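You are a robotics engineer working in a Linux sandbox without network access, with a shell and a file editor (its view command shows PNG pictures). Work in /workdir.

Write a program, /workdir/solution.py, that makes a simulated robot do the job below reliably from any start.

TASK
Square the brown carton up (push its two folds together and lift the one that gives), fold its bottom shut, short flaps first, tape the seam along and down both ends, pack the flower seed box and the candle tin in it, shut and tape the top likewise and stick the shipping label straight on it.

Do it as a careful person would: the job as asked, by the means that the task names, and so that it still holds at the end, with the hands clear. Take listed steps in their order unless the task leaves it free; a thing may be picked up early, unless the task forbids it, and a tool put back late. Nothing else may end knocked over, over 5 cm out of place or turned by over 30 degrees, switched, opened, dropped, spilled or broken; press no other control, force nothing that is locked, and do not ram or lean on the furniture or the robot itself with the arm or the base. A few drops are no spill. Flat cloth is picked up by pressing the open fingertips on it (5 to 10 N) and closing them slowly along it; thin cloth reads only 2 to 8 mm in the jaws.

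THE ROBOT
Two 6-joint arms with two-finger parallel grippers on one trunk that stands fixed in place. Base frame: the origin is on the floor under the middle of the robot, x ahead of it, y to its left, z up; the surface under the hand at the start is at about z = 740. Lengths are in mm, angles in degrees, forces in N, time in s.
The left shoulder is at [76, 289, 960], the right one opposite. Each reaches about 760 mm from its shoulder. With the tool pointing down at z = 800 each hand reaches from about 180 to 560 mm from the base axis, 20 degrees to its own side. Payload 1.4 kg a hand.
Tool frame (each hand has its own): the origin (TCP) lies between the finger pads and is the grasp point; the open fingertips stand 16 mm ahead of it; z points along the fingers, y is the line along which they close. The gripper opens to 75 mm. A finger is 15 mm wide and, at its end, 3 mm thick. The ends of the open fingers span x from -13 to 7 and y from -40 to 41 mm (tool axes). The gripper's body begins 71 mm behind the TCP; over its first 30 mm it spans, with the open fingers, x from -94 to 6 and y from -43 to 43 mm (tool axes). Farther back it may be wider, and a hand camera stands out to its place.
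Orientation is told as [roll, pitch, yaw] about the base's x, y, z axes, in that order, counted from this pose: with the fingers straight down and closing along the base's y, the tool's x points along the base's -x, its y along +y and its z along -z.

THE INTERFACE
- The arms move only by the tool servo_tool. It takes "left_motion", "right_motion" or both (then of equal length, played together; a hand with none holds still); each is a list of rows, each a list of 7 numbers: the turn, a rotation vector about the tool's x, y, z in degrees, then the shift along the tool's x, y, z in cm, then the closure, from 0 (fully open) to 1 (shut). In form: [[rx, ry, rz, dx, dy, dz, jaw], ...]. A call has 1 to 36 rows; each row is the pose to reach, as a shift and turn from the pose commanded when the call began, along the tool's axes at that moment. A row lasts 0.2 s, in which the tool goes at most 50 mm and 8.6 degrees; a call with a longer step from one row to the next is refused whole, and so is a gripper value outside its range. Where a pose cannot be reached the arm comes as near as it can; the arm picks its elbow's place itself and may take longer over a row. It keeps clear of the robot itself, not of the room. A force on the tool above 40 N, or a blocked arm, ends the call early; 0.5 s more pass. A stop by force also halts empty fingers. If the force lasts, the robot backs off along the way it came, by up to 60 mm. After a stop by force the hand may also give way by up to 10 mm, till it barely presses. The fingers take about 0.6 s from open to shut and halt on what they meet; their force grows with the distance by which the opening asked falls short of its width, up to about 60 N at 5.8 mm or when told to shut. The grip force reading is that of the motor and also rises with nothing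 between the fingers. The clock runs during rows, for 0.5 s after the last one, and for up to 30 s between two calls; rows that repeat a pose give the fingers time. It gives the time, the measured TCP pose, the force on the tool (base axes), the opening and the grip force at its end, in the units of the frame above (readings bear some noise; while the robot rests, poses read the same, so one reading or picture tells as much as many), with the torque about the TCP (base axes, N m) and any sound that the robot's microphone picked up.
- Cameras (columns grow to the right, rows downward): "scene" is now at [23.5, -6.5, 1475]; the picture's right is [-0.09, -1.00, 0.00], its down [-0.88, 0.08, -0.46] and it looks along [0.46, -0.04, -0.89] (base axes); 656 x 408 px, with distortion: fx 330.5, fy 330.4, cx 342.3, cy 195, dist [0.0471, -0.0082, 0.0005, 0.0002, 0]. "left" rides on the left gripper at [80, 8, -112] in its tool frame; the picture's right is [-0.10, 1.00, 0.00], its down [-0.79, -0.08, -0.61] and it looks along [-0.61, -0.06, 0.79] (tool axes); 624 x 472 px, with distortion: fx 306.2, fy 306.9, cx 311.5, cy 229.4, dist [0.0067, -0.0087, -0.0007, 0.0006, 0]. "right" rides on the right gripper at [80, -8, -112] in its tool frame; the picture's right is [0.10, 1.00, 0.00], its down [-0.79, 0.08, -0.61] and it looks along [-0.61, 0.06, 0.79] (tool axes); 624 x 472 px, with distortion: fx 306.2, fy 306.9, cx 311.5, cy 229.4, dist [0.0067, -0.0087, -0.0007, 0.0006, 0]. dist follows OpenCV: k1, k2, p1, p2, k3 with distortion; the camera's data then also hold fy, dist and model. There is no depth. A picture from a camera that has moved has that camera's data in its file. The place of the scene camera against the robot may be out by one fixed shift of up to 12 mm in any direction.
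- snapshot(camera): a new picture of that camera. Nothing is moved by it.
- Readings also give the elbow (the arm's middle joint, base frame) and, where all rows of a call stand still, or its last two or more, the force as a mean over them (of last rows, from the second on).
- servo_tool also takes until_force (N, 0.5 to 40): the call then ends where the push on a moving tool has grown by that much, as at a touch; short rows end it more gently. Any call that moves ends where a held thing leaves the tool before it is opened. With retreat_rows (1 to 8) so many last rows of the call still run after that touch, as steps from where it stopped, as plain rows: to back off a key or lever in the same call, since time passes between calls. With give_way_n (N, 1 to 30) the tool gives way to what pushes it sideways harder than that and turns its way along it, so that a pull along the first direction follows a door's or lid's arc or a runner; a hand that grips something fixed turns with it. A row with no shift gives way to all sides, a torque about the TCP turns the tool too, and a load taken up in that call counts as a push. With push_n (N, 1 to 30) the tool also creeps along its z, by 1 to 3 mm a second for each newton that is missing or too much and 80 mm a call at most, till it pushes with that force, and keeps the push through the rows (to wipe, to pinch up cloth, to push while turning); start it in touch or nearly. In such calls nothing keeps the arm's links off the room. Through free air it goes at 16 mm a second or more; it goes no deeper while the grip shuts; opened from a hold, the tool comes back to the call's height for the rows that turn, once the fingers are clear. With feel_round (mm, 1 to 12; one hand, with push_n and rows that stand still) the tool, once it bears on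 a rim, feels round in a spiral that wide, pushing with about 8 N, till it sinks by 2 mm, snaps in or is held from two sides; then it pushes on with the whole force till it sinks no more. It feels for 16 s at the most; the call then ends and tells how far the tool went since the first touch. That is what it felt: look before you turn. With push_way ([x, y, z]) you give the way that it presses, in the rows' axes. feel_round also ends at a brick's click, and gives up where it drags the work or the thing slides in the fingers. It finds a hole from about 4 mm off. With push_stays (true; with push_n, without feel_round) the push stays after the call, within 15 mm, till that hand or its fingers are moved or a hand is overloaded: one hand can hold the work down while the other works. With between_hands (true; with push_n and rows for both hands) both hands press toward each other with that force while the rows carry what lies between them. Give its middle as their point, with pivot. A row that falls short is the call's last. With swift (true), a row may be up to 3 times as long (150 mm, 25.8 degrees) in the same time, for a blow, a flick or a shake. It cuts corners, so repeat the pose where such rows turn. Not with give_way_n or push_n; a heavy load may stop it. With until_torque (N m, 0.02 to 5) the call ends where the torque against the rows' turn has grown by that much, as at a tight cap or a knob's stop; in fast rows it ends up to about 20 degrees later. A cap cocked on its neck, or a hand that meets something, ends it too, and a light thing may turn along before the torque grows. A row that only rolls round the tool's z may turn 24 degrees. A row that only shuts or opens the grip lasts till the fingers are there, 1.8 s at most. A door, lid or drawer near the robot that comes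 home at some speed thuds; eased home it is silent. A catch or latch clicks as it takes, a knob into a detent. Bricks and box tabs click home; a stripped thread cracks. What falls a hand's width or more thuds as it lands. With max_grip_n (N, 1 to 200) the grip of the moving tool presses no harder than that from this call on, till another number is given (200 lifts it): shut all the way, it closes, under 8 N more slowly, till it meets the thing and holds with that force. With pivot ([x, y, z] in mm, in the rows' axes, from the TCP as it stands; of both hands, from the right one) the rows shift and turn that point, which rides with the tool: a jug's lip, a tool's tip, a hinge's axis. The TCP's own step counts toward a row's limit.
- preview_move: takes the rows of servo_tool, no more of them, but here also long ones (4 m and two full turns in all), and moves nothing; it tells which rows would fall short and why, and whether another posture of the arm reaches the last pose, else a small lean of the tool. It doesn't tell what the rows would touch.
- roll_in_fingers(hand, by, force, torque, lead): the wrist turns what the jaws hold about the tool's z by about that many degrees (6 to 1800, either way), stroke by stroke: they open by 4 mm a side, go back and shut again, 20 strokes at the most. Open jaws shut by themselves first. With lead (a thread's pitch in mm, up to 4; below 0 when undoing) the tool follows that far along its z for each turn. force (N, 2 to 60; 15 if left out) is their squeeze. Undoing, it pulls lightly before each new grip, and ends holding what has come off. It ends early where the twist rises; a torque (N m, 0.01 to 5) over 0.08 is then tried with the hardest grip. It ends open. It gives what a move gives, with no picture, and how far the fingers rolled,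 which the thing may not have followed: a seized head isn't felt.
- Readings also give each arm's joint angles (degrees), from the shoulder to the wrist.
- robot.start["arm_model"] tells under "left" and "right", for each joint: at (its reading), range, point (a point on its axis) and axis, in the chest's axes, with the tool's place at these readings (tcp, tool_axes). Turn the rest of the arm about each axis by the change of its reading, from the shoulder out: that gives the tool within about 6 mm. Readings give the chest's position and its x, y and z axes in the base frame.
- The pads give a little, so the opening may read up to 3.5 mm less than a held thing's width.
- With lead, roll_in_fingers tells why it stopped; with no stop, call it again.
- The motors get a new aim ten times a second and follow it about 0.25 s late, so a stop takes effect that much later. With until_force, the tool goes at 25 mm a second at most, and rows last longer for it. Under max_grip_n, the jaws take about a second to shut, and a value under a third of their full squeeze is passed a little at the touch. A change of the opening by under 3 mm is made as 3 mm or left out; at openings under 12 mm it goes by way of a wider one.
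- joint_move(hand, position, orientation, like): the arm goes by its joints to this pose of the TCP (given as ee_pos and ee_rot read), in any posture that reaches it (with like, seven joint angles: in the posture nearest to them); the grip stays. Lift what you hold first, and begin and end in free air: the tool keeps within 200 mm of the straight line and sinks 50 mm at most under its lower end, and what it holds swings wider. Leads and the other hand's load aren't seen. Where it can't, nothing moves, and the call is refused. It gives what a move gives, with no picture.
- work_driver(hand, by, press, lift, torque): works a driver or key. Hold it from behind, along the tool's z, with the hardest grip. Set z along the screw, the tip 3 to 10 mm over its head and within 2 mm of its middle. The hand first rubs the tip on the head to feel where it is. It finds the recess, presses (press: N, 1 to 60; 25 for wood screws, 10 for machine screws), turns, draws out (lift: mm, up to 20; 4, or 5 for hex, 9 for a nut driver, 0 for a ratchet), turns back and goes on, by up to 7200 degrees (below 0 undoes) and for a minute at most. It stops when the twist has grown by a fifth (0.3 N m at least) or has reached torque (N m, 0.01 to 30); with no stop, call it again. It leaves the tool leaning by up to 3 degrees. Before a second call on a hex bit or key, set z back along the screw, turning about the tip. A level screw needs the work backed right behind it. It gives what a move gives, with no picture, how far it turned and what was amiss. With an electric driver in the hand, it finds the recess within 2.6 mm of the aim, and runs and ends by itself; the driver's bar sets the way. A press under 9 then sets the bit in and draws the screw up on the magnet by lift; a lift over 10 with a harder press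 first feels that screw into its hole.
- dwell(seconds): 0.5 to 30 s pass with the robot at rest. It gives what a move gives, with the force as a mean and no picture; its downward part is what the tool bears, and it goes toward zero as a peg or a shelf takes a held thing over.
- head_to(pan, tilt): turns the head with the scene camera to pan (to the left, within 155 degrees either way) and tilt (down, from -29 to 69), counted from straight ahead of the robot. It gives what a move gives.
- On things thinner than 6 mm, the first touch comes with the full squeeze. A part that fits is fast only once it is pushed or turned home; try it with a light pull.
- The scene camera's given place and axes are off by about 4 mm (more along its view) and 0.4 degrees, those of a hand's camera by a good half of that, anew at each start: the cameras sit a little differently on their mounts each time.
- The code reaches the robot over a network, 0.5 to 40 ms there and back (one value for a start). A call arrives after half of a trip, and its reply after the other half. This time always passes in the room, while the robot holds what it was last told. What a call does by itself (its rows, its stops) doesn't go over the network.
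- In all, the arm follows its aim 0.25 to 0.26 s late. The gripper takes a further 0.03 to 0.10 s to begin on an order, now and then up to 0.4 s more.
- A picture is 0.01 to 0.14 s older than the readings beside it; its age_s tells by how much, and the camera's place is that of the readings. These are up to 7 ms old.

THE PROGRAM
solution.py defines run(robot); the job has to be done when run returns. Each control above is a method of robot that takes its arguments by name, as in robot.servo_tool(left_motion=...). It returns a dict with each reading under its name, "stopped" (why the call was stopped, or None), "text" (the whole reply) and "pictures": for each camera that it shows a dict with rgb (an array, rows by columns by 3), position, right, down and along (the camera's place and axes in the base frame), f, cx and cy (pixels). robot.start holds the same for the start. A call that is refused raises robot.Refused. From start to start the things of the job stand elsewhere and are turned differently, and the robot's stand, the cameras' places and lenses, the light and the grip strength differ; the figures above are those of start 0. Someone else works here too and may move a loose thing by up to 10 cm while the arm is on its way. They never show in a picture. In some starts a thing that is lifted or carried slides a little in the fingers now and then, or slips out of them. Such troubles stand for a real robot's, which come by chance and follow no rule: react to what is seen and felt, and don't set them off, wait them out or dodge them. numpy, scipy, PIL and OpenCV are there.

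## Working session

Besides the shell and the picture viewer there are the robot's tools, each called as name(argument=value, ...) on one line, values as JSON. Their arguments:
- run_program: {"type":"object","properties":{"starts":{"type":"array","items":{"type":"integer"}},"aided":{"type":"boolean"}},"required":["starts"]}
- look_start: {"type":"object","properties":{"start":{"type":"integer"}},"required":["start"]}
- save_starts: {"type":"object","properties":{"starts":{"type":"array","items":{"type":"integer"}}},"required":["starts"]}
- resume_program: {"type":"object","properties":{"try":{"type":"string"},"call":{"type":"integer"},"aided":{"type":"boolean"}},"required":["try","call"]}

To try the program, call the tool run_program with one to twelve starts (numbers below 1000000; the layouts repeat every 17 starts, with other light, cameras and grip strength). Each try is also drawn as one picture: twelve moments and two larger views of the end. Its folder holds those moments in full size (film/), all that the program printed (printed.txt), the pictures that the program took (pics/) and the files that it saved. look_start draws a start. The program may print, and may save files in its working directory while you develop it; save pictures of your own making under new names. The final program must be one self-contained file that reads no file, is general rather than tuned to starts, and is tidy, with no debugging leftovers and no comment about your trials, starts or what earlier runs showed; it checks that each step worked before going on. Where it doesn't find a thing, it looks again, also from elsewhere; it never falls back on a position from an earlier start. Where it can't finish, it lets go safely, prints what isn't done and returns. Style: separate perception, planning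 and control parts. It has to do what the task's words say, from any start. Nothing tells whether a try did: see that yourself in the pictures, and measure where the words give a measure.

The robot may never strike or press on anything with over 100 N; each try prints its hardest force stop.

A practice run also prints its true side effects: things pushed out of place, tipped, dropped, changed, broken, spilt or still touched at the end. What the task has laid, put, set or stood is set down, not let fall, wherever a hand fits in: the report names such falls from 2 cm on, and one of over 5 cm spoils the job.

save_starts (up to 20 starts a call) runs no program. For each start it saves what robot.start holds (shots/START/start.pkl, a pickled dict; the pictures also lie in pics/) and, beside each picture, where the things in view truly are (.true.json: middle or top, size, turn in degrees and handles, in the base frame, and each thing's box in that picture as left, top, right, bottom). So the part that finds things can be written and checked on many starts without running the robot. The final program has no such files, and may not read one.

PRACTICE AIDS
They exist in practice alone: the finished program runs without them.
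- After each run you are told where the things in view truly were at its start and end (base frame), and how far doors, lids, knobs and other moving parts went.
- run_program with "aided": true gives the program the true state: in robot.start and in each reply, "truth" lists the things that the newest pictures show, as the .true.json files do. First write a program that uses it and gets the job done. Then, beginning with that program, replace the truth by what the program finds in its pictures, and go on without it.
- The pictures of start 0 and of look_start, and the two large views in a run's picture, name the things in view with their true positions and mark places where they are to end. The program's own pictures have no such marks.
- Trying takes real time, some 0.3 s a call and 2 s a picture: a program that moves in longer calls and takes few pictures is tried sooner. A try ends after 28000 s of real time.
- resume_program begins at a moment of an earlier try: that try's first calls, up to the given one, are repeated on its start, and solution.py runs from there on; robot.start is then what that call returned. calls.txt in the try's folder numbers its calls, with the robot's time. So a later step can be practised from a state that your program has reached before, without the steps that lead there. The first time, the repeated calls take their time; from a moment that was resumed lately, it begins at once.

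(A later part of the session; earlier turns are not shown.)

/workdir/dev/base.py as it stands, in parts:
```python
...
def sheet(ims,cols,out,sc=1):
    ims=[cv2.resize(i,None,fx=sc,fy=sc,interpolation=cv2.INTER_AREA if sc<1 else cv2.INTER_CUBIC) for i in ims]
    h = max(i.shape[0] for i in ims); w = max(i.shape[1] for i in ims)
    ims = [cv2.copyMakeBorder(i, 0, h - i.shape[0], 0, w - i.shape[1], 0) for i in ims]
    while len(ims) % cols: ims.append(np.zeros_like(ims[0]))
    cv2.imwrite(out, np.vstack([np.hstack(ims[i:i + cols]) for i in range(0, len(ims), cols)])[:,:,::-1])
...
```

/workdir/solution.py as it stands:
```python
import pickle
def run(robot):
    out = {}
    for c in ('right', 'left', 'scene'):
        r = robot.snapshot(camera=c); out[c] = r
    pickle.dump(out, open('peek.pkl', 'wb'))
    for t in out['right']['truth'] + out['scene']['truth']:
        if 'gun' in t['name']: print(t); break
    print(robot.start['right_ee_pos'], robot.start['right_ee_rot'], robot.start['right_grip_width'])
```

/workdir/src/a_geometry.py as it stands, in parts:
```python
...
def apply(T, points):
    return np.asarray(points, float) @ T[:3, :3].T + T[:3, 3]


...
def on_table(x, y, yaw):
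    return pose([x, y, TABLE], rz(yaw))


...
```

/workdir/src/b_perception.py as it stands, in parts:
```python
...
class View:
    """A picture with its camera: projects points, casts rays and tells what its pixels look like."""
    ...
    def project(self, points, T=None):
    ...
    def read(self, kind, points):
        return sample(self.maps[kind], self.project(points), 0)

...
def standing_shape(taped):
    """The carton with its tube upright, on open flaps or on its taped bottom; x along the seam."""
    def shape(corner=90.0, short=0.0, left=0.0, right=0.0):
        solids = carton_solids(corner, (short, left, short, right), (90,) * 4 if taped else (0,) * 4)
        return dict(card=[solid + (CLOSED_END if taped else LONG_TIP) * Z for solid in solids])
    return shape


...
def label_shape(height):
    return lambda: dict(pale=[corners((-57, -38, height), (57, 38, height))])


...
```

View /workdir/tmp/o.png

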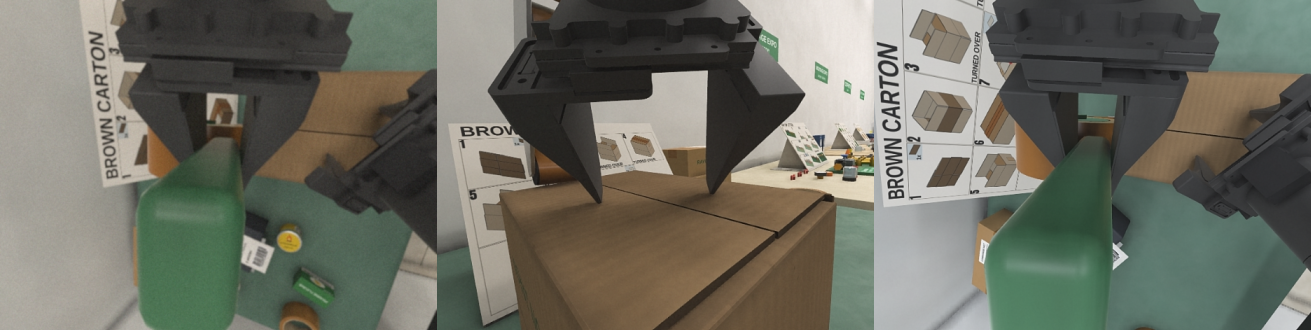

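```bash
cd /workdir; grep "find carton" runs/066*/log.txt | head -1; cat > tmp/d4.py <<'E'
exec(open('dev/off.py').read())
P=pickle.load(open('runs/066_start0/gun.pkl','rb'))
def mk(p):
    v=View(dict(rgb=p[1],f=p[2][0,0],fy=p[2][1,1],cx=p[2][0,2],cy=p[2][1,2],dist=p[3],position=p[4][:3,3],right=p[4][:3,0],down=p[4][:3,1],along=p[4][:3,2]),'right'); return v
K=on_table(421.4,-125.2,8)
ims=[]
for p,fl in ((P[2],(88,52,52)),(P[3],(90,90,90))):
    v=mk(p); im=v.rgb.copy()
    for sol in standing_shape(True)(90,*fl)['card']:
        cv2.polylines(im,[cv2.convexHull(v.project(apply(K,sol)).round().astype(np.int32))],True,(255,0,0),1)
    F=on_table(522,143,-24)
    cv2.polylines(im,[cv2.convexHull(v.project(apply(F,label_shape(75)()['pale'][0])).round().astype(np.int32))],True,(255,0,255),1)
    ims.append(im[::-1,::-1][:,250:])
sheet(ims,2,'tmp/o.png',1.2)
E
python3 tmp/d4.py
```

```text
870 957s find carton [ 418.1 -127.9    7.8] [91. 88. 50. 51.] q0.75
```

View /workdir/tmp/o.png

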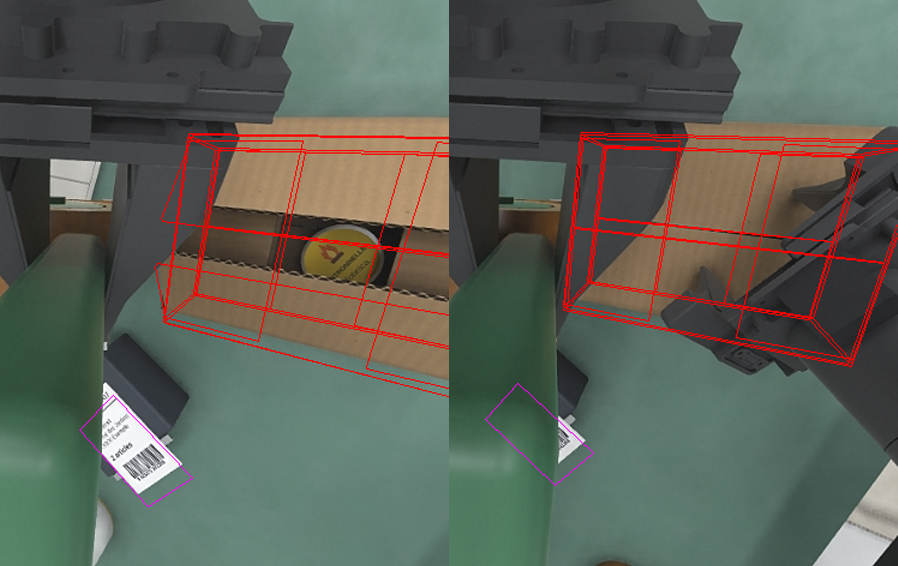

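```bash
cd /workdir; ls; wc -l src/*; cat dev/mk.sh
```

```text
__pycache__
dev
pics
runs
shots
solution.py
src
start0
tmp
   245 src/a_geometry.py
   486 src/b_perception.py
   418 src/c_planning.py
   232 src/d_control.py
   744 src/e_job.py
  2125 total
#!/bin/bash
# mk.sh last verbose_steps(comma list) [resume pkl] [extra.py] | mk.sh final
cd /workdir
if [ "$1" = final ]; then cat src/[a-e]_*.py > solution.py; else
(cat src/[a-e]_*.py; echo "LAST, VERBOSE, RESUME = $1, [$2], '/workdir/runs/$3'"; cat dev/wrap.py $4) > solution.py; fi
python3 -m py_compile solution.py; python3 -m pyflakes solution.py 2>/dev/null | head
```

```bash
cd /workdir; cat src/a_geometry.py src/b_perception.py
```

```text
"""Makes up a flat carton, packs it, tapes it shut and labels it, with two arms.

The parts: geometry, perception, planning, control, and the job itself. Lengths are in mm, angles in
degrees, forces in N. A frame or pose is a 4 x 4 matrix in the robot's base frame.
"""
import copy
import math
import re
from functools import cached_property
from itertools import product

import cv2
import numpy as np
from scipy import ndimage
from scipy.optimize import least_squares, minimize
from scipy.spatial.transform import Rotation

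# ======================================================================================== geometry

TABLE = 740.0
HANDS = ('left', 'right')
SIDE = dict(left=1, right=-1)
OTHER = dict(left='right', right='left')
OPENING = 75.0
X, Y, Z = np.eye(3)
BASE = np.eye(4)


class Trouble(Exception):
    """A step did not go as it should."""


def vec(*a):
    return np.array(a, float)


def unit(v):
    v = np.asarray(v, float)
    return v / np.linalg.norm(v)


def sincos(a):
    return math.sin(math.radians(a)), math.cos(math.radians(a))


def wrap(a, period=360):
    return (a + period / 2) % period - period / 2


def rotv(v):
    """Rotation matrix of a rotation vector."""
    return cv2.Rodrigues(np.radians(np.asarray(v, float)))[0]


def logr(R):
    """Rotation vector of a rotation matrix."""
    return np.degrees(Rotation.from_matrix(R).as_rotvec())


def rx(a):
    return rotv([a, 0, 0])


def ry(a):
    return rotv([0, a, 0])


def rz(a):
    return rotv([0, 0, a])


def pose(p, R):
    T = np.eye(4)
    T[:3, :3] = R
    T[:3, 3] = p
    return T


def inv(T):
    return pose(-T[:3, :3].T @ T[:3, 3], T[:3, :3].T)


def apply(T, points):
    return np.asarray(points, float) @ T[:3, :3].T + T[:3, 3]


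def shift(x, y, z):
    return pose([x, y, z], np.eye(3))


def spin(yaw):
    return pose([0, 0, 0], rz(yaw))


def on_table(x, y, yaw):
    return pose([x, y, TABLE], rz(yaw))


def yaw_of(T):
    return math.degrees(math.atan2(T[1, 0], T[0, 0]))


def place_of(T):
    return vec(T[0, 3], T[1, 3], yaw_of(T))


def facing(T, yaw, period=180):
    """The frame of a symmetric thing, turned so that it heads as nearly as it can along yaw."""
    return T @ spin(wrap(yaw_of(T) - yaw, period) + yaw - yaw_of(T))


def apart(A, B, reach=100.0):
    """How far two frames differ, a turn counted by what it does at that reach."""
    return np.linalg.norm(A[:3, 3] - B[:3, 3]) + reach * np.linalg.norm(A[:3, :3] - B[:3, :3]) / math.sqrt(2)


def nudge(T, six):
    return T @ pose(six[:3], rotv(six[3:]))


def from_rpy(r):
    return rz(r[2]) @ ry(r[1]) @ rx(r[0]) @ np.diag([-1.0, 1.0, -1.0])


def to_rpy(R):
    return Rotation.from_matrix(R @ np.diag([-1.0, 1.0, -1.0])).as_euler('xyz', degrees=True)


def aim(z, x_hint):
    """Tool axes with the fingers along z and the camera's side toward x_hint."""
    z = unit(z)
    x = unit(np.asarray(x_hint, float) - z * np.dot(x_hint, z))
    return np.column_stack([x, np.cross(z, x), z])


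def blend(A, B, s):
    R = A[:3, :3] @ rotv(s * logr(A[:3, :3].T @ B[:3, :3]))
    return pose(A[:3, 3] + s * (B[:3, 3] - A[:3, 3]), R)


def line(A, B, step=40.0, turn=7.0, rows=0):
    """Poses from A (left out) to B, one for each row."""
    n = max(1, rows, math.ceil(np.linalg.norm(B[:3, 3] - A[:3, 3]) / step),
            math.ceil(np.linalg.norm(logr(A[:3, :3].T @ B[:3, :3])) / turn))
    return [blend(A, B, (i + 1) / n) for i in range(n)]


def corners(low, high):
    return np.array(list(product(*zip(low, high))), float)


def cylinder(x, y, radius, low, high):
    a = np.radians(np.arange(0, 360, 15))
    return np.vstack([np.c_[x + radius * np.cos(a), y + radius * np.sin(a), np.full(24, z)] for z in (low, high)])


class ArmModel:
    """Forward and closed-form inverse kinematics of one arm, in the base frame."""
    USED = [0, 1, 3, 4, 5, 6]
    HOME = vec(0, 0, 90, 0, 90, 0)

    def __init__(self, model, chest):
        at = np.array(model['at'], float)[self.USED]
        self.lo, self.hi = np.array(model['range'], float)[self.USED].T
        T = np.eye(4)
        points, axes = [], []
        for i, d in zip(self.USED, self.HOME - at):
            p, a = np.array(model['point'][i]) + chest, unit(model['axis'][i])
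            points.append(T[:3, :3] @ p + T[:3, 3])
            axes.append(np.round(T[:3, :3] @ a))
            T = T @ pose(p - rotv(a * d) @ p, rotv(a * d))
        tcp = T[:3, :3] @ (np.array(model['tcp']) + chest) + T[:3, 3]
        self.sign = vec(axes[0][2], 1, 1, 1, axes[4][2], axes[5][0])
        self.foot = vec(points[0][0], points[0][1], points[1][2])
        self.shoulder = points[1][0] - points[0][0]
        self.upper = points[2][2] - points[1][2]
        fore = points[3] - points[2]
        self.fore, self.crank = math.hypot(fore[0], fore[2]), math.atan2(fore[2], fore[0])
        self.link = points[4][0] - points[3][0]
        self.tip = vec(points[5][2] - tcp[2], 0, tcp[0] - points[4][0])

    def chain(self, q):
        """Tool poses and the shoulder, elbow, wrist and hand joints for joint angles (..., 6)."""
        a1, a2, a3, a4, a5, a6 = np.moveaxis(np.radians(np.asarray(q, float) - self.HOME) * self.sign, -1, 0)
        zero = np.zeros_like(a1)
        out = np.stack([np.cos(a1), np.sin(a1), zero], -1)
        side = np.stack([-np.sin(a1), np.cos(a1), zero], -1)

        def dip(a):
            return out * np.cos(a)[..., None] - vec(0, 0, 1) * np.sin(a)[..., None]

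        shoulder = self.foot + self.shoulder * out
        elbow = shoulder + self.upper * dip(a2 - math.pi / 2)
        wrist = elbow + self.fore * dip(a2 + a3 - self.crank)
        ahead, under = dip(a2 + a3 + a4), dip(a2 + a3 + a4 + math.pi / 2)
        hand = wrist + self.link * ahead
        z = ahead * np.cos(a5)[..., None] + side * np.sin(a5)[..., None]
        x = under * np.cos(a6)[..., None] + np.cross(z, under) * np.sin(a6)[..., None]
        T = np.zeros(np.shape(a1) + (4, 4))
        T[..., :3, :] = np.stack([x, np.cross(z, x), z, hand + self.tip[0] * x + self.tip[2] * z], -1)
        T[..., 3, 3] = 1
        return T, np.stack([shoulder, elbow, wrist, hand], -2)

    def fk(self, q):
        return self.chain(q)[0]

    def ik(self, T):
        """Joint angles for tool poses (..., 4, 4); an arm too short shows as an elbow angle below range."""
        T = np.asarray(T, float)
        x, z = T[..., :3, 0], T[..., :3, 2]
        hand = T[..., :3, 3] - self.tip[0] * x - self.tip[2] * z - self.foot
        a1 = np.arctan2(hand[..., 1], hand[..., 0])
        c, s = np.cos(a1), np.sin(a1)
        a5 = np.arcsin(np.clip(z[..., 1] * c - z[..., 0] * s, -1, 1))
        pitch = np.arctan2(-z[..., 2], z[..., 0] * c + z[..., 1] * s)
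        r = np.hypot(hand[..., 0], hand[..., 1]) - self.shoulder - self.link * np.cos(pitch)
        h = hand[..., 2] + self.link * np.sin(pitch)
        cos = (r * r + h * h - self.upper ** 2 - self.fore ** 2) / (2 * self.upper * self.fore)
        bend = np.arccos(np.clip(cos, -1, 1)) - np.maximum(cos - 1, 0)
        a2 = np.arctan2(r, h) - np.arctan2(self.fore * np.sin(bend), self.upper + self.fore * np.cos(bend))
        a3 = bend - math.pi / 2 + self.crank
        under = np.stack([-np.sin(pitch) * c, -np.sin(pitch) * s, -np.cos(pitch)], -1)
        a6 = np.arctan2((x * np.cross(z, under)).sum(-1), (x * under).sum(-1))
        return np.degrees(np.stack([a1, a2, a3, pitch - a2 - a3, a5, a6], -1)) * self.sign + self.HOME

    def jacobian(self, q, at=(0, 0, 0)):
        """Millimetres that a point of the tool goes for each degree of each joint (6, 3)."""
        T = self.fk(q + np.vstack([np.zeros(6), 0.01 * np.eye(6)]))
        p = T[:, :3, 3] + T[:, :3, :3] @ np.asarray(at, float)
        return 100 * (p[1:] - p[0])

    def torques(self, q, force, at=(0, 0, 0)):
        """Joint torques (N m) that make a point of the tool push with this force."""
        return self.jacobian(q, at) @ np.asarray(force, float) / (1000 * math.radians(1))

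    def margin(self, q):
        return np.minimum(q - self.lo, self.hi - q).min(-1)

    def longer(self, extra):
        """The same arm with a longer tool."""
        other = copy.copy(self)
        other.tip = self.tip + extra * Z
        return other


# ====================================================================================== perception

LONG, SHORT, WALL, CARD = 223.0, 153.0, 101.0, 3.5
SHORT_HINGE, LONG_HINGE, SHORT_TIP, LONG_TIP = 47.0, 50.5, 124.0, 127.0
CLOSED_END = LONG_HINGE + CARD / 2
ROLLER = vec(141, -51, 28)
FEEDER_TOP = 75.0


def sample(image, px, outside=np.nan):
    """Bilinear values of a float image at pixel positions (..., 2)."""
    flat = np.asarray(px, np.float32).reshape(-1, 2)
    grid = np.vstack([flat, np.zeros((-len(flat) % 1024, 2), np.float32)]).reshape(-1, 1024, 2)
    out = cv2.remap(image, grid[..., 0], grid[..., 1], cv2.INTER_LINEAR,
                    borderMode=cv2.BORDER_CONSTANT, borderValue=outside)
    return out.ravel()[:len(flat)].reshape(np.shape(px)[:-1])


class View:
    """A picture with its camera: projects points, casts rays and tells what its pixels look like."""

    def __init__(self, picture, name, tool=None):
        self.name, self.tool = name, tool
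        self.rgb = np.ascontiguousarray(picture['rgb'], np.uint8)
        self.K = np.array([[picture['f'], 0, picture['cx']], [0, picture.get('fy', picture['f']), picture['cy']], [0, 0, 1.0]])
        self.dist = np.array(picture.get('dist', np.zeros(5)), float)
        U, _, Vt = np.linalg.svd(np.column_stack([picture['right'], picture['down'], picture['along']]))
        self.T = self.told = pose(picture['position'], U @ Vt)
        self.smooth = cv2.GaussianBlur(self.rgb.astype(np.float32), (0, 0), 0.7)
        r, g, _ = np.moveaxis(self.smooth, -1, 0)
        self.warm = (r - g) / (r + g + 10)
        self.hidden = np.zeros(self.warm.shape, np.uint8)

    @cached_property
    def tones(self):
        """Redness, blueness and brightness on a log scale, counted from those of the green table."""
        r, g, b = np.moveaxis(np.log(self.smooth + 4), -1, 0)
        tones = np.stack([r - g, b - g, g])
        table = (np.abs(tones[0] + 0.25) < 0.1) & (np.abs(tones[1] + 0.12) < 0.08) & (g > 3.8)
        usual = np.median(tones[:, table], axis=1) if table.sum() > 3000 else vec(-0.24, -0.12, 4.7)
        return (tones - usual[:, None, None]).astype(np.float32)

    @cached_property
    def maps(self):
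        """For each kind of surface, from -1 where a pixel is not of it to 1 where it is; 0 where the robot hides it."""
        red, blue, light = self.tones
        brown = 0.35 * red - 0.94 * blue
        tint = np.hypot(red, blue)
        neutral = 1.6 - np.hypot(red - 0.24, blue - 0.09) / 0.14
        paper = cv2.morphologyEx(light, cv2.MORPH_CLOSE, np.ones((5, 5) if self.name == 'scene' else (9, 9), np.uint8))
        shaded = np.where((light < -1.0) & (red > 0.2), 0.55, 0)
        shares = dict(card=np.maximum(np.minimum(red / 0.45, brown / 0.3), shaded), thing=tint / 0.23, table=1 - tint / 0.23,
                      green=np.minimum(-red / 0.12, -blue / 0.14), yellow=(-blue - 0.2) / 0.8,
                      pale=np.minimum(paper / 0.55, neutral + 0.5), dark=np.minimum(-light / 0.55, neutral + 0.3))
        return {name: np.float32(np.clip(2 * share - 1, -1, 1) * (self.hidden == 0)) for name, share in shares.items()}

    def hide(self, solids):
        for solid in solids:
            ahead = solid[(solid - self.T[:3, 3]) @ self.T[:3, 2] > 20]
            if len(ahead) > 2:
                cv2.fillConvexPoly(self.hidden, cv2.convexHull(self.project(ahead).round().astype(np.int32)), 1)

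    def project(self, points, T=None):
        T = self.T if T is None else T
        c = (np.asarray(points, float) - T[:3, 3]) @ T[:3, :3]
        z = np.maximum(c[..., 2], 1.0)
        x, y = c[..., 0] / z, c[..., 1] / z
        r2 = np.minimum(x * x + y * y, 4.0)
        k1, k2, p1, p2, k3 = self.dist
        g = 1 + r2 * (k1 + r2 * (k2 + r2 * k3))
        xd = x * g + 2 * p1 * x * y + p2 * (r2 + 2 * x * x)
        yd = y * g + p1 * (r2 + 2 * y * y) + 2 * p2 * x * y
        return np.stack([self.K[0, 0] * xd + self.K[0, 2], self.K[1, 1] * yd + self.K[1, 2]], -1)

    def on_level(self, px, height):
        """Where the rays of these pixels are at that height over the table."""
        flat = cv2.undistortPoints(np.asarray(px, float).reshape(-1, 1, 2), self.K, self.dist).reshape(-1, 2)
        rays = np.c_[flat, np.ones(len(flat))] @ self.T[:3, :3].T
        return self.T[:3, 3] + rays * ((TABLE + height - self.T[2, 3]) / np.minimum(rays[:, 2], -1e-3))[:, None]

    def read(self, kind, points):
        return sample(self.maps[kind], self.project(points), 0)

    def blobs(self, kind, height, least):
        """Middles of the patches of one kind that are at least that wide, taken to lie at that height."""
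        mask = cv2.morphologyEx((self.maps[kind] > 0).astype(np.uint8), cv2.MORPH_CLOSE, np.ones((5, 5), np.uint8))
        _, _, stats, centres = cv2.connectedComponentsWithStats(mask)
        places = self.on_level(centres, height)
        widths = np.sqrt(stats[:, cv2.CC_STAT_AREA]) * ((places - self.T[:3, 3]) @ self.T[:3, 2]) / self.K[0, 0]
        near = (np.abs(places[:, 0] - 500) < 350) & (np.abs(places[:, 1]) < 850)
        return places[1:][((widths > least) & near)[1:]]

    def normals(self, points, along, outward, T):
        """Pixel positions of edge points and the unit normals of their edges in the picture."""
        p = self.project(points, T)
        t = self.project(points + along, T) - p
        n = np.c_[t[:, 1], -t[:, 0]] / (np.linalg.norm(t, axis=1)[:, None] + 1e-9)
        return p, n * np.sign(((self.project(points + outward, T) - p) * n).sum(1))[:, None]

    def card_edges(self, p, n, reach):
        """Where brown card meets the green table along each normal; and which were found."""
        s = np.arange(-reach - 2.5, reach + 2.6, 0.5)
        warm = np.nan_to_num(sample(self.warm, p[:, None] + n[:, None] * s[:, None]))
        fall = (warm[:, 4:-6] - warm[:, 6:-4]) * ((warm[:, :-10] > 0.04) & (warm[:, 10:] < -0.05))
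        weight = np.maximum(fall, 0) * (np.abs(np.arange(fall.shape[1]) - fall.argmax(1)[:, None]) <= 3)
        off = (weight * s[5:-5]).sum(1) / np.maximum(weight.sum(1), 1e-9)
        return p + n * off[:, None], fall.max(1) > 0.02


# Shapes: each gives, for the kinds of surface that it shows, convex solids in a frame on the table.

def carton_solids(corner=90.0, upper=(0, 0, 0, 0), lower=(0, 0, 0, 0)):
    """Walls and flaps about the carton's middle, x along its long side; flaps from the +x wall on, to the left."""
    s, c = sincos(corner)
    along, across = LONG / 2 * X, SHORT / 2 * vec(c, s, 0)
    posts = [along - across, along + across, across - along, -along - across]
    solids = []
    for i in range(4):
        a, b = posts[i], posts[(i + 1) % 4]
        way = unit(b - a)
        out = vec(way[1], -way[0], 0)
        hinge, tip = (LONG_HINGE, LONG_TIP) if i % 2 else (SHORT_HINGE, SHORT_TIP)
< truncated lines 368-423 >
                dark=[corners((-30, side * 41, FEEDER_TOP), (85, side * 60, FEEDER_TOP)) for side in (-1, 1)])


class Match:
    """Scores a shape against a part of a picture."""

    def __init__(self, view, shape, frame, margin):
        self.view = view
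        layers = shape()
        points = apply(frame, np.vstack([solid for solids in layers.values() for solid in solids]))
        px = view.project(np.vstack([points + margin * d for d in (X, -X, Y, -Y)]))
        size = vec(*view.warm.shape[::-1])
        self.low = np.clip(px.min(0), 0, size - 8)
        span = np.clip(px.max(0), self.low + 7, size - 1) - self.low
        self.zoom = min(4.0, 420 / span.max())
        warp = np.c_[self.zoom * np.eye(2), -self.zoom * self.low]
        size = tuple(int(n) for n in span * self.zoom)
        self.maps = {kind: cv2.warpAffine(view.maps[kind], warp, size) for kind in layers}

    def masks(self, layers, frame):
        for kind, solids in layers.items():
            mask = np.zeros(self.maps[kind].shape, np.uint8)
            px = (self.view.project(apply(frame, np.vstack(solids))) - self.low) * self.zoom * 16
            for outline in np.split(px.clip(-1e6, 1e6).astype(np.int32), np.cumsum([len(s) for s in solids[:-1]])):
                cv2.fillConvexPoly(mask, cv2.convexHull(outline), 1, shift=4)
            yield self.maps[kind], mask

    def score(self, layers, frame):
        return sum(cv2.mean(image, mask)[0] * cv2.countNonZero(mask) for image, mask in self.masks(layers, frame))

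    def quality(self, layers, frame):
        """Near 1 where the shape's first layer is filled and the picture shows no more of that kind round it."""
        inside, rims = [], []
        for image, mask in self.masks(layers, frame):
            rim = cv2.dilate(mask, np.ones((15, 15), np.uint8)) - cv2.dilate(mask, np.ones((5, 5), np.uint8))
            seen = (image != 0).astype(np.uint8)
            enough = cv2.countNonZero(mask & seen) > 0.3 * max(cv2.countNonZero(mask), 50)
            inside.append(cv2.mean(image, mask & seen)[0] if enough else -1)
            rims.append(cv2.mean(image, rim & seen)[0])
        return 0.5 * inside[0] + 0.2 * np.mean(inside) - 0.3 * rims[0]


class Seen:
    """A shape as it was found: its frame, its other parameters and how well it fits."""

    def __init__(self, frame, extra, quality):
        self.frame, self.extra, self.quality = frame, extra, quality


def refine(view, shape, frame, extra=(), spread=(), margin=40.0):
    """Fits a shape's place on the table, and its other parameters, from a guess nearby."""
    start, scale = np.r_[0.0, 0.0, 0.0, extra], np.r_[8.0, 8.0, 5.0, spread]
    match = Match(view, lambda: shape(*extra), frame, margin)
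    fixed = shape(*extra)
    weight = 0.001 * max(match.score(fixed, frame), 1.0)

    def state(y):
        x = start + y * scale
        return shape(*x[3:]) if len(extra) else fixed, frame @ pose((x[0], x[1], 0), rz(x[2]))

    y = np.zeros(len(start))
    for width in (1.5, -0.5):
        y = minimize(lambda y: weight * (y[3:] @ y[3:]) - match.score(*state(y)), y, method='Nelder-Mead',
                     options=dict(initial_simplex=y + np.vstack([0 * y, width * np.eye(len(y))]),
                                  xatol=0.03, fatol=np.inf, maxfev=60 * len(y))).x
    return Seen(state(y)[1], (start + y * scale)[3:], match.quality(*state(y)))


def probes(solids):
    """Points spread through convex solids."""
    points = []
    for solid in solids:
        outer = solid[::len(solid) // 8]
        between = (outer + np.roll(outer, 3, 0)) / 2
        points += [solid.mean(0) + share * (p - solid.mean(0)) for p, share in ((outer, 0.85), (outer, 0.45), (between, 0.8))]
    return np.vstack(points)


def search(view, shape, frames, extra=(), spread=()):
    """The best fit of a shape, starting from the most promising of these frames."""
    layers = shape(*extra)
    frames = np.array(frames).reshape(-1, 4, 4)
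    if not len(frames):
        return Seen(None, extra, -1.0)
    scores = sum(view.read(kind, probes(solids) @ frames[:, :3, :3].transpose(0, 2, 1) + frames[:, None, :3, 3]).mean(1)
                 for kind, solids in layers.items())
    tries = []
    for i in np.argsort(-scores)[:400]:
        if len(tries) < 3 and all(apart(frames[i], frame, 60) > 35 for frame in tries):
            tries.append(frames[i])
    fits = [refine(view, lambda: layers, frame).frame for frame in tries]
    best = max(fits, key=lambda frame: Match(view, lambda: layers, frame, 40).quality(layers, frame))
    return refine(view, shape, best, extra, spread)


def around(places, reach, step, yaws):
    """Frames on the table in a grid round each place."""
    k = np.arange(-reach, reach + 1, step)
    turns = [on_table(0, 0, yaw) for yaw in yaws]
    return [shift(p[0] + x, p[1] + y, 0) @ turn for p in places for x in k for y in k for turn in turns]


def find_box(view):
    return search(view, box_shape, around(view.blobs('green', 40, 30), 8, 8, range(0, 180, 15)))


def find_tin(view):
    return search(view, tin_shape, around(view.blobs('yellow', 36, 22), 8, 8, [0]))


def find_gun(view):
    cores = around(view.blobs('green', 54, 35), 6, 6, range(-90, 91, 6))
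    return search(view, gun_shape, [frame @ shift(-39, -8, 0) for frame in cores])


def find_feeder(view):
    return search(view, feeder_shape, around(view.blobs('dark', 60, 40), 60, 10, range(-60, 61, 12)))


def find_poster(view):
    """The frame under the middle of the leaning poster's foot, or None."""
    xs, ys = np.arange(450, 1000, 4.0), np.arange(-700, 300, 4.0)
    pale = view.read('pale', np.stack(np.broadcast_arrays(xs[:, None], ys[None], TABLE), -1)) > -0.2
    pale = ndimage.binary_opening(ndimage.binary_closing(pale, np.ones((4, 4))), np.ones((3, 36)))
    foot = np.where(pale.any(0), xs[pale.argmax(0)], 2000.0)
    lines = [(x, yaw) for x in xs[xs < foot.min() + 70] for yaw in range(-20, 21)]
    hits = [np.abs(foot - x + math.tan(math.radians(yaw)) * (ys + 150)) < 5 for x, yaw in lines]
    on = max(hits, key=np.sum, default=np.zeros(len(ys), bool))
    if on.sum() < 35:
        return None
    slope, x = np.polyfit(ys[on], foot[on], 1)
    y = (ys[on].min() + ys[on].max()) / 2
    return on_table(x + slope * y, y, -math.degrees(math.atan(slope)))


def tape_share(view, points, beside):
    """The share of these points that are browner than the card beside them."""
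    red, blue, _ = view.tones
    brown = 0.35 * red - 0.94 * blue
    on, off = sample(brown, view.project(points)), sample(brown, view.project(beside))
    return np.mean(on > np.nanmedian(off) + 0.06)


class TableMap:
    """How far each place on the table is from its edge and from anything that stands on it."""
    CELL, LOW = 5.0, vec(100, -900)

    def __init__(self, view, ignored):
        xs, ys = np.arange(self.LOW[0], 950, self.CELL), np.arange(self.LOW[1], 700, self.CELL)
        grid = np.stack(np.broadcast_arrays(xs[:, None], ys[None], TABLE), -1)
        bare = cv2.blur(view.read('table', grid), (3, 3)) > 0
        cover = np.zeros(view.warm.shape, np.uint8)
        for solid in ignored:
            cv2.fillConvexPoly(cover, cv2.convexHull(view.project(solid).round().astype(np.int32)), 1)
        cover = cv2.dilate(cover, np.ones((9, 9), np.uint8)).astype(np.float32)
        top = cv2.convexHull(cv2.findNonZero(ndimage.binary_opening(bare, iterations=3).astype(np.uint8)))
        within = cv2.fillConvexPoly(np.zeros(bare.shape, np.uint8), top, 1) > 0
        free = (bare | (sample(cover, view.project(grid), 0) > 0.5)) & within
        self.free = ndimage.distance_transform_edt(free) * self.CELL
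        self.inside = ndimage.distance_transform_edt(within) * self.CELL

    def look_up(self, field, points):
        index = (np.asarray(points, float)[..., :2] - self.LOW) / self.CELL
        return ndimage.map_coordinates(field, np.moveaxis(index, -1, 0), order=1)

    def room(self, points):
        return self.look_up(self.free, points)

    def from_edge(self, points):
        return self.look_up(self.inside, points)


# The flat carton is the target by which the arms and the cameras are calibrated.

def flat_outline():
    """Edge points of the flat carton in its own frame: upper layer, lower layer, direction, outward."""
    left, right = -108.5, 258.5
    sides = [((left + 3, -SHORT_TIP, 7.5), (36, -SHORT_TIP, 11)), ((46, -LONG_TIP, 12.5), (right - 3, -LONG_TIP, 12.5)),
             ((right, 4 - LONG_TIP, 12.5), (right, -56, 12.5)), ((right + 4, -45, 12), (right + 4, 45, 12)),
             ((right, 56, 12.5), (right, LONG_TIP - 4, 12.5)), ((right - 3, LONG_TIP, 12.5), (46, LONG_TIP, 12.5)),
             ((36, SHORT_TIP, 11), (left + 3, SHORT_TIP, 7.5)), ((left, LONG_TIP - 4, 7), (left, 56, 7)),
             ((left - 3.5, 45, 7), (left - 3.5, -45, 7)), ((left, -56, 7), (left, 4 - LONG_TIP, 7))]
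    upper, along = [], []
    for a, b in sides:
        n = round(math.dist(a, b) / 10)
        upper += list(np.linspace(a, b, n))
        along += [unit(np.subtract(b, a))] * n
    upper, along = np.array(upper), np.array(along)
    lower = upper.copy()
    lower[:, 2] = 5 * np.clip((upper[:, 0] - 110) / 150, 0, 1)
    ends = np.abs(along[:, 0]) > 0.9
    lower[ends, 1] = np.sign(upper[ends, 1]) * np.where(upper[ends, 0] < 110, LONG_TIP, SHORT_TIP)
    return upper, lower, along, np.cross(along, Z)


FLAT = flat_outline()


def flat_edges(view, camera, carton, reach):
    upper, _, along, outward = FLAT
    R = carton[:3, :3]
    p, n = view.normals(apply(carton, upper), along @ R.T, outward @ R.T, camera)
    found, ok = view.card_edges(p, n, reach)
    return found[ok], n[ok], ok


def flat_misfit(view, camera, carton, edges):
    found, n, ok = edges
    return np.maximum(*[((view.project(apply(carton, layer[ok]), camera) - found) * n).sum(1) for layer in FLAT[:2]])


def find_flat_carton(view):
    """The flat carton: its frame lies under the lower long wall's middle, x toward the fold that lifts."""
    middles = around([(450, -180)], 300, 15, range(-150, -29, 6))
    seen = search(view, flat_shape, [frame @ shift(-75, 0, 0) for frame in middles])
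    x = place_of(facing(seen.frame @ shift(75, 0, 0), -90) @ shift(-75, 0, 0))
    for reach in (6, 3) if seen.quality > 0.5 else ():
        edges = flat_edges(view, view.T, on_table(*x), reach)
        if len(edges[0]) > 30:
            x = least_squares(lambda y: flat_misfit(view, view.T, on_table(*y), edges), x, loss='cauchy').x
    return Seen(on_table(*x), (), seen.quality)


FINGERTIPS = np.array([(2.5, -38.6, 14), (2.5, 38.6, 14)])


def find_fingertips(views):
    """Pixel positions of the open fingertips, which stay put in a hand's pictures; None if they are not clear."""
    grey = np.max([view.smooth.mean(-1) for view in views], 0)
    k = np.arange(-16, 16.1, 0.25)
    tips = []
    for expected in views[0].project(apply(views[0].tool, FINGERTIPS), views[0].told):
        grid = np.stack(np.meshgrid(k, k), -1) + expected
        patch = sample(grey, grid)
        _, labels = cv2.connectedComponents((patch < np.percentile(patch, (3, 60)).mean()).astype(np.uint8))
        if not labels[-1].any():
            return None
        finger = grid[labels == np.bincount(labels[-1][labels[-1] > 0]).argmax()]
        tips.append(finger[:400].mean(0))
    return np.array(tips)


class Calibration:
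    """Joint offsets, tool lengths and the cameras' mounts, from pictures of the flat carton."""
    ARM = [2.5] * 6 + [2.0, 2.0, 4.0, 0.25, 0.25, 0.25] + [2.0]
    SPREAD = np.array(ARM + ARM + [8, 8, 10, 0.4, 0.4, 0.4])
    USUAL_LENGTH = -3.5

    def __init__(self, models):
        self.models = models
        self.x = np.zeros(len(self.SPREAD))
        self.batches, self.tips = [], {}

    def part(self, hand, x=None):
        """One arm's joint offsets, its camera's shift and turn, and its tool's extra length."""
        part = (self.x if x is None else x)[13 * HANDS.index(hand):]
        return part[:6], part[6:12], part[12] + self.USUAL_LENGTH

    def camera(self, view, x=None):
        x = self.x if x is None else x
        if view.name == 'scene':
            return nudge(view.told, x[26:32])
        offset, mount, length = self.part(view.name, x)
        model = self.models[view.name]
        return nudge(model.fk(model.ik(view.tool) + offset) @ shift(0, 0, length) @ inv(view.tool) @ view.told, mount)

    def add(self, views, carton):
        """Takes in pictures of the carton at one place; gives that place and the median misfit in pixels."""
        self.batches, self.tips = [list(batch) for batch in self.batches], dict(self.tips)
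        for hand in HANDS:
            own = [view for view in views if view.name == hand]
            tips = find_fingertips(own) if len(own) > 2 else None
            if tips is not None:
                self.tips[hand] = own[0], tips
        self.batches.append([views, place_of(carton), [self.own_edges(view, carton) for view in views]])
        scale = np.r_[self.SPREAD, [30, 30, 5] * len(self.batches)]
        y = np.r_[self.x / self.SPREAD, np.zeros(3 * len(self.batches))]
        for blur in (5.0, 1.5, 1.0):
            y = least_squares(lambda y: np.r_[self.residual(y * scale, blur), y], y, max_nfev=10).x
            self.x, moves = (y * scale)[:32], (y * scale)[32:].reshape(-1, 3)
            carton = on_table(*(self.batches[-1][1] + moves[-1]))
            self.batches[-1][2] = [flat_edges(view, self.camera(view), carton, 3 + 1.5 * blur) for view in views]
        misfits = self.misfits(y * scale)[-len(views):]
        for batch, move in zip(self.batches, moves):
            batch[1] = batch[1] + move
        return carton, np.median([np.median(np.abs(r)) if len(r) > 15 else 9.0 for r in misfits])

    def misfits(self, x):
        return [flat_misfit(view, self.camera(view, x), on_table(*(place + move)), found)
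                for (views, place, edges), move in zip(self.batches, x[32:].reshape(-1, 3))
                for view, found in zip(views, edges)]

    def residual(self, x, blur):
        r = np.concatenate(self.misfits(x))
        tips = [(view.project(apply(view.tool, FINGERTIPS), nudge(view.told, self.part(hand, x)[1])) - px).ravel() / 0.8
                for hand, (view, px) in self.tips.items()]
        return np.concatenate([np.sign(r) * blur * np.sqrt(np.log1p((r / blur) ** 2)) / 3] + tips)

    def own_edges(self, view, carton):
        """The carton's outline in one picture, found with that camera's place left free."""
        camera, six = self.camera(view), np.zeros(6)
        for reach in (8, 4) if view.name == 'scene' else (50, 30, 15, 8, 5):
            edges = flat_edges(view, nudge(camera, six), carton, reach)
            six = least_squares(lambda y: np.r_[flat_misfit(view, nudge(camera, y), carton, edges), y / [20, 20, 20, 4, 4, 4]],
                                six, loss='cauchy', f_scale=reach / 8, max_nfev=10).x
        return edges
```

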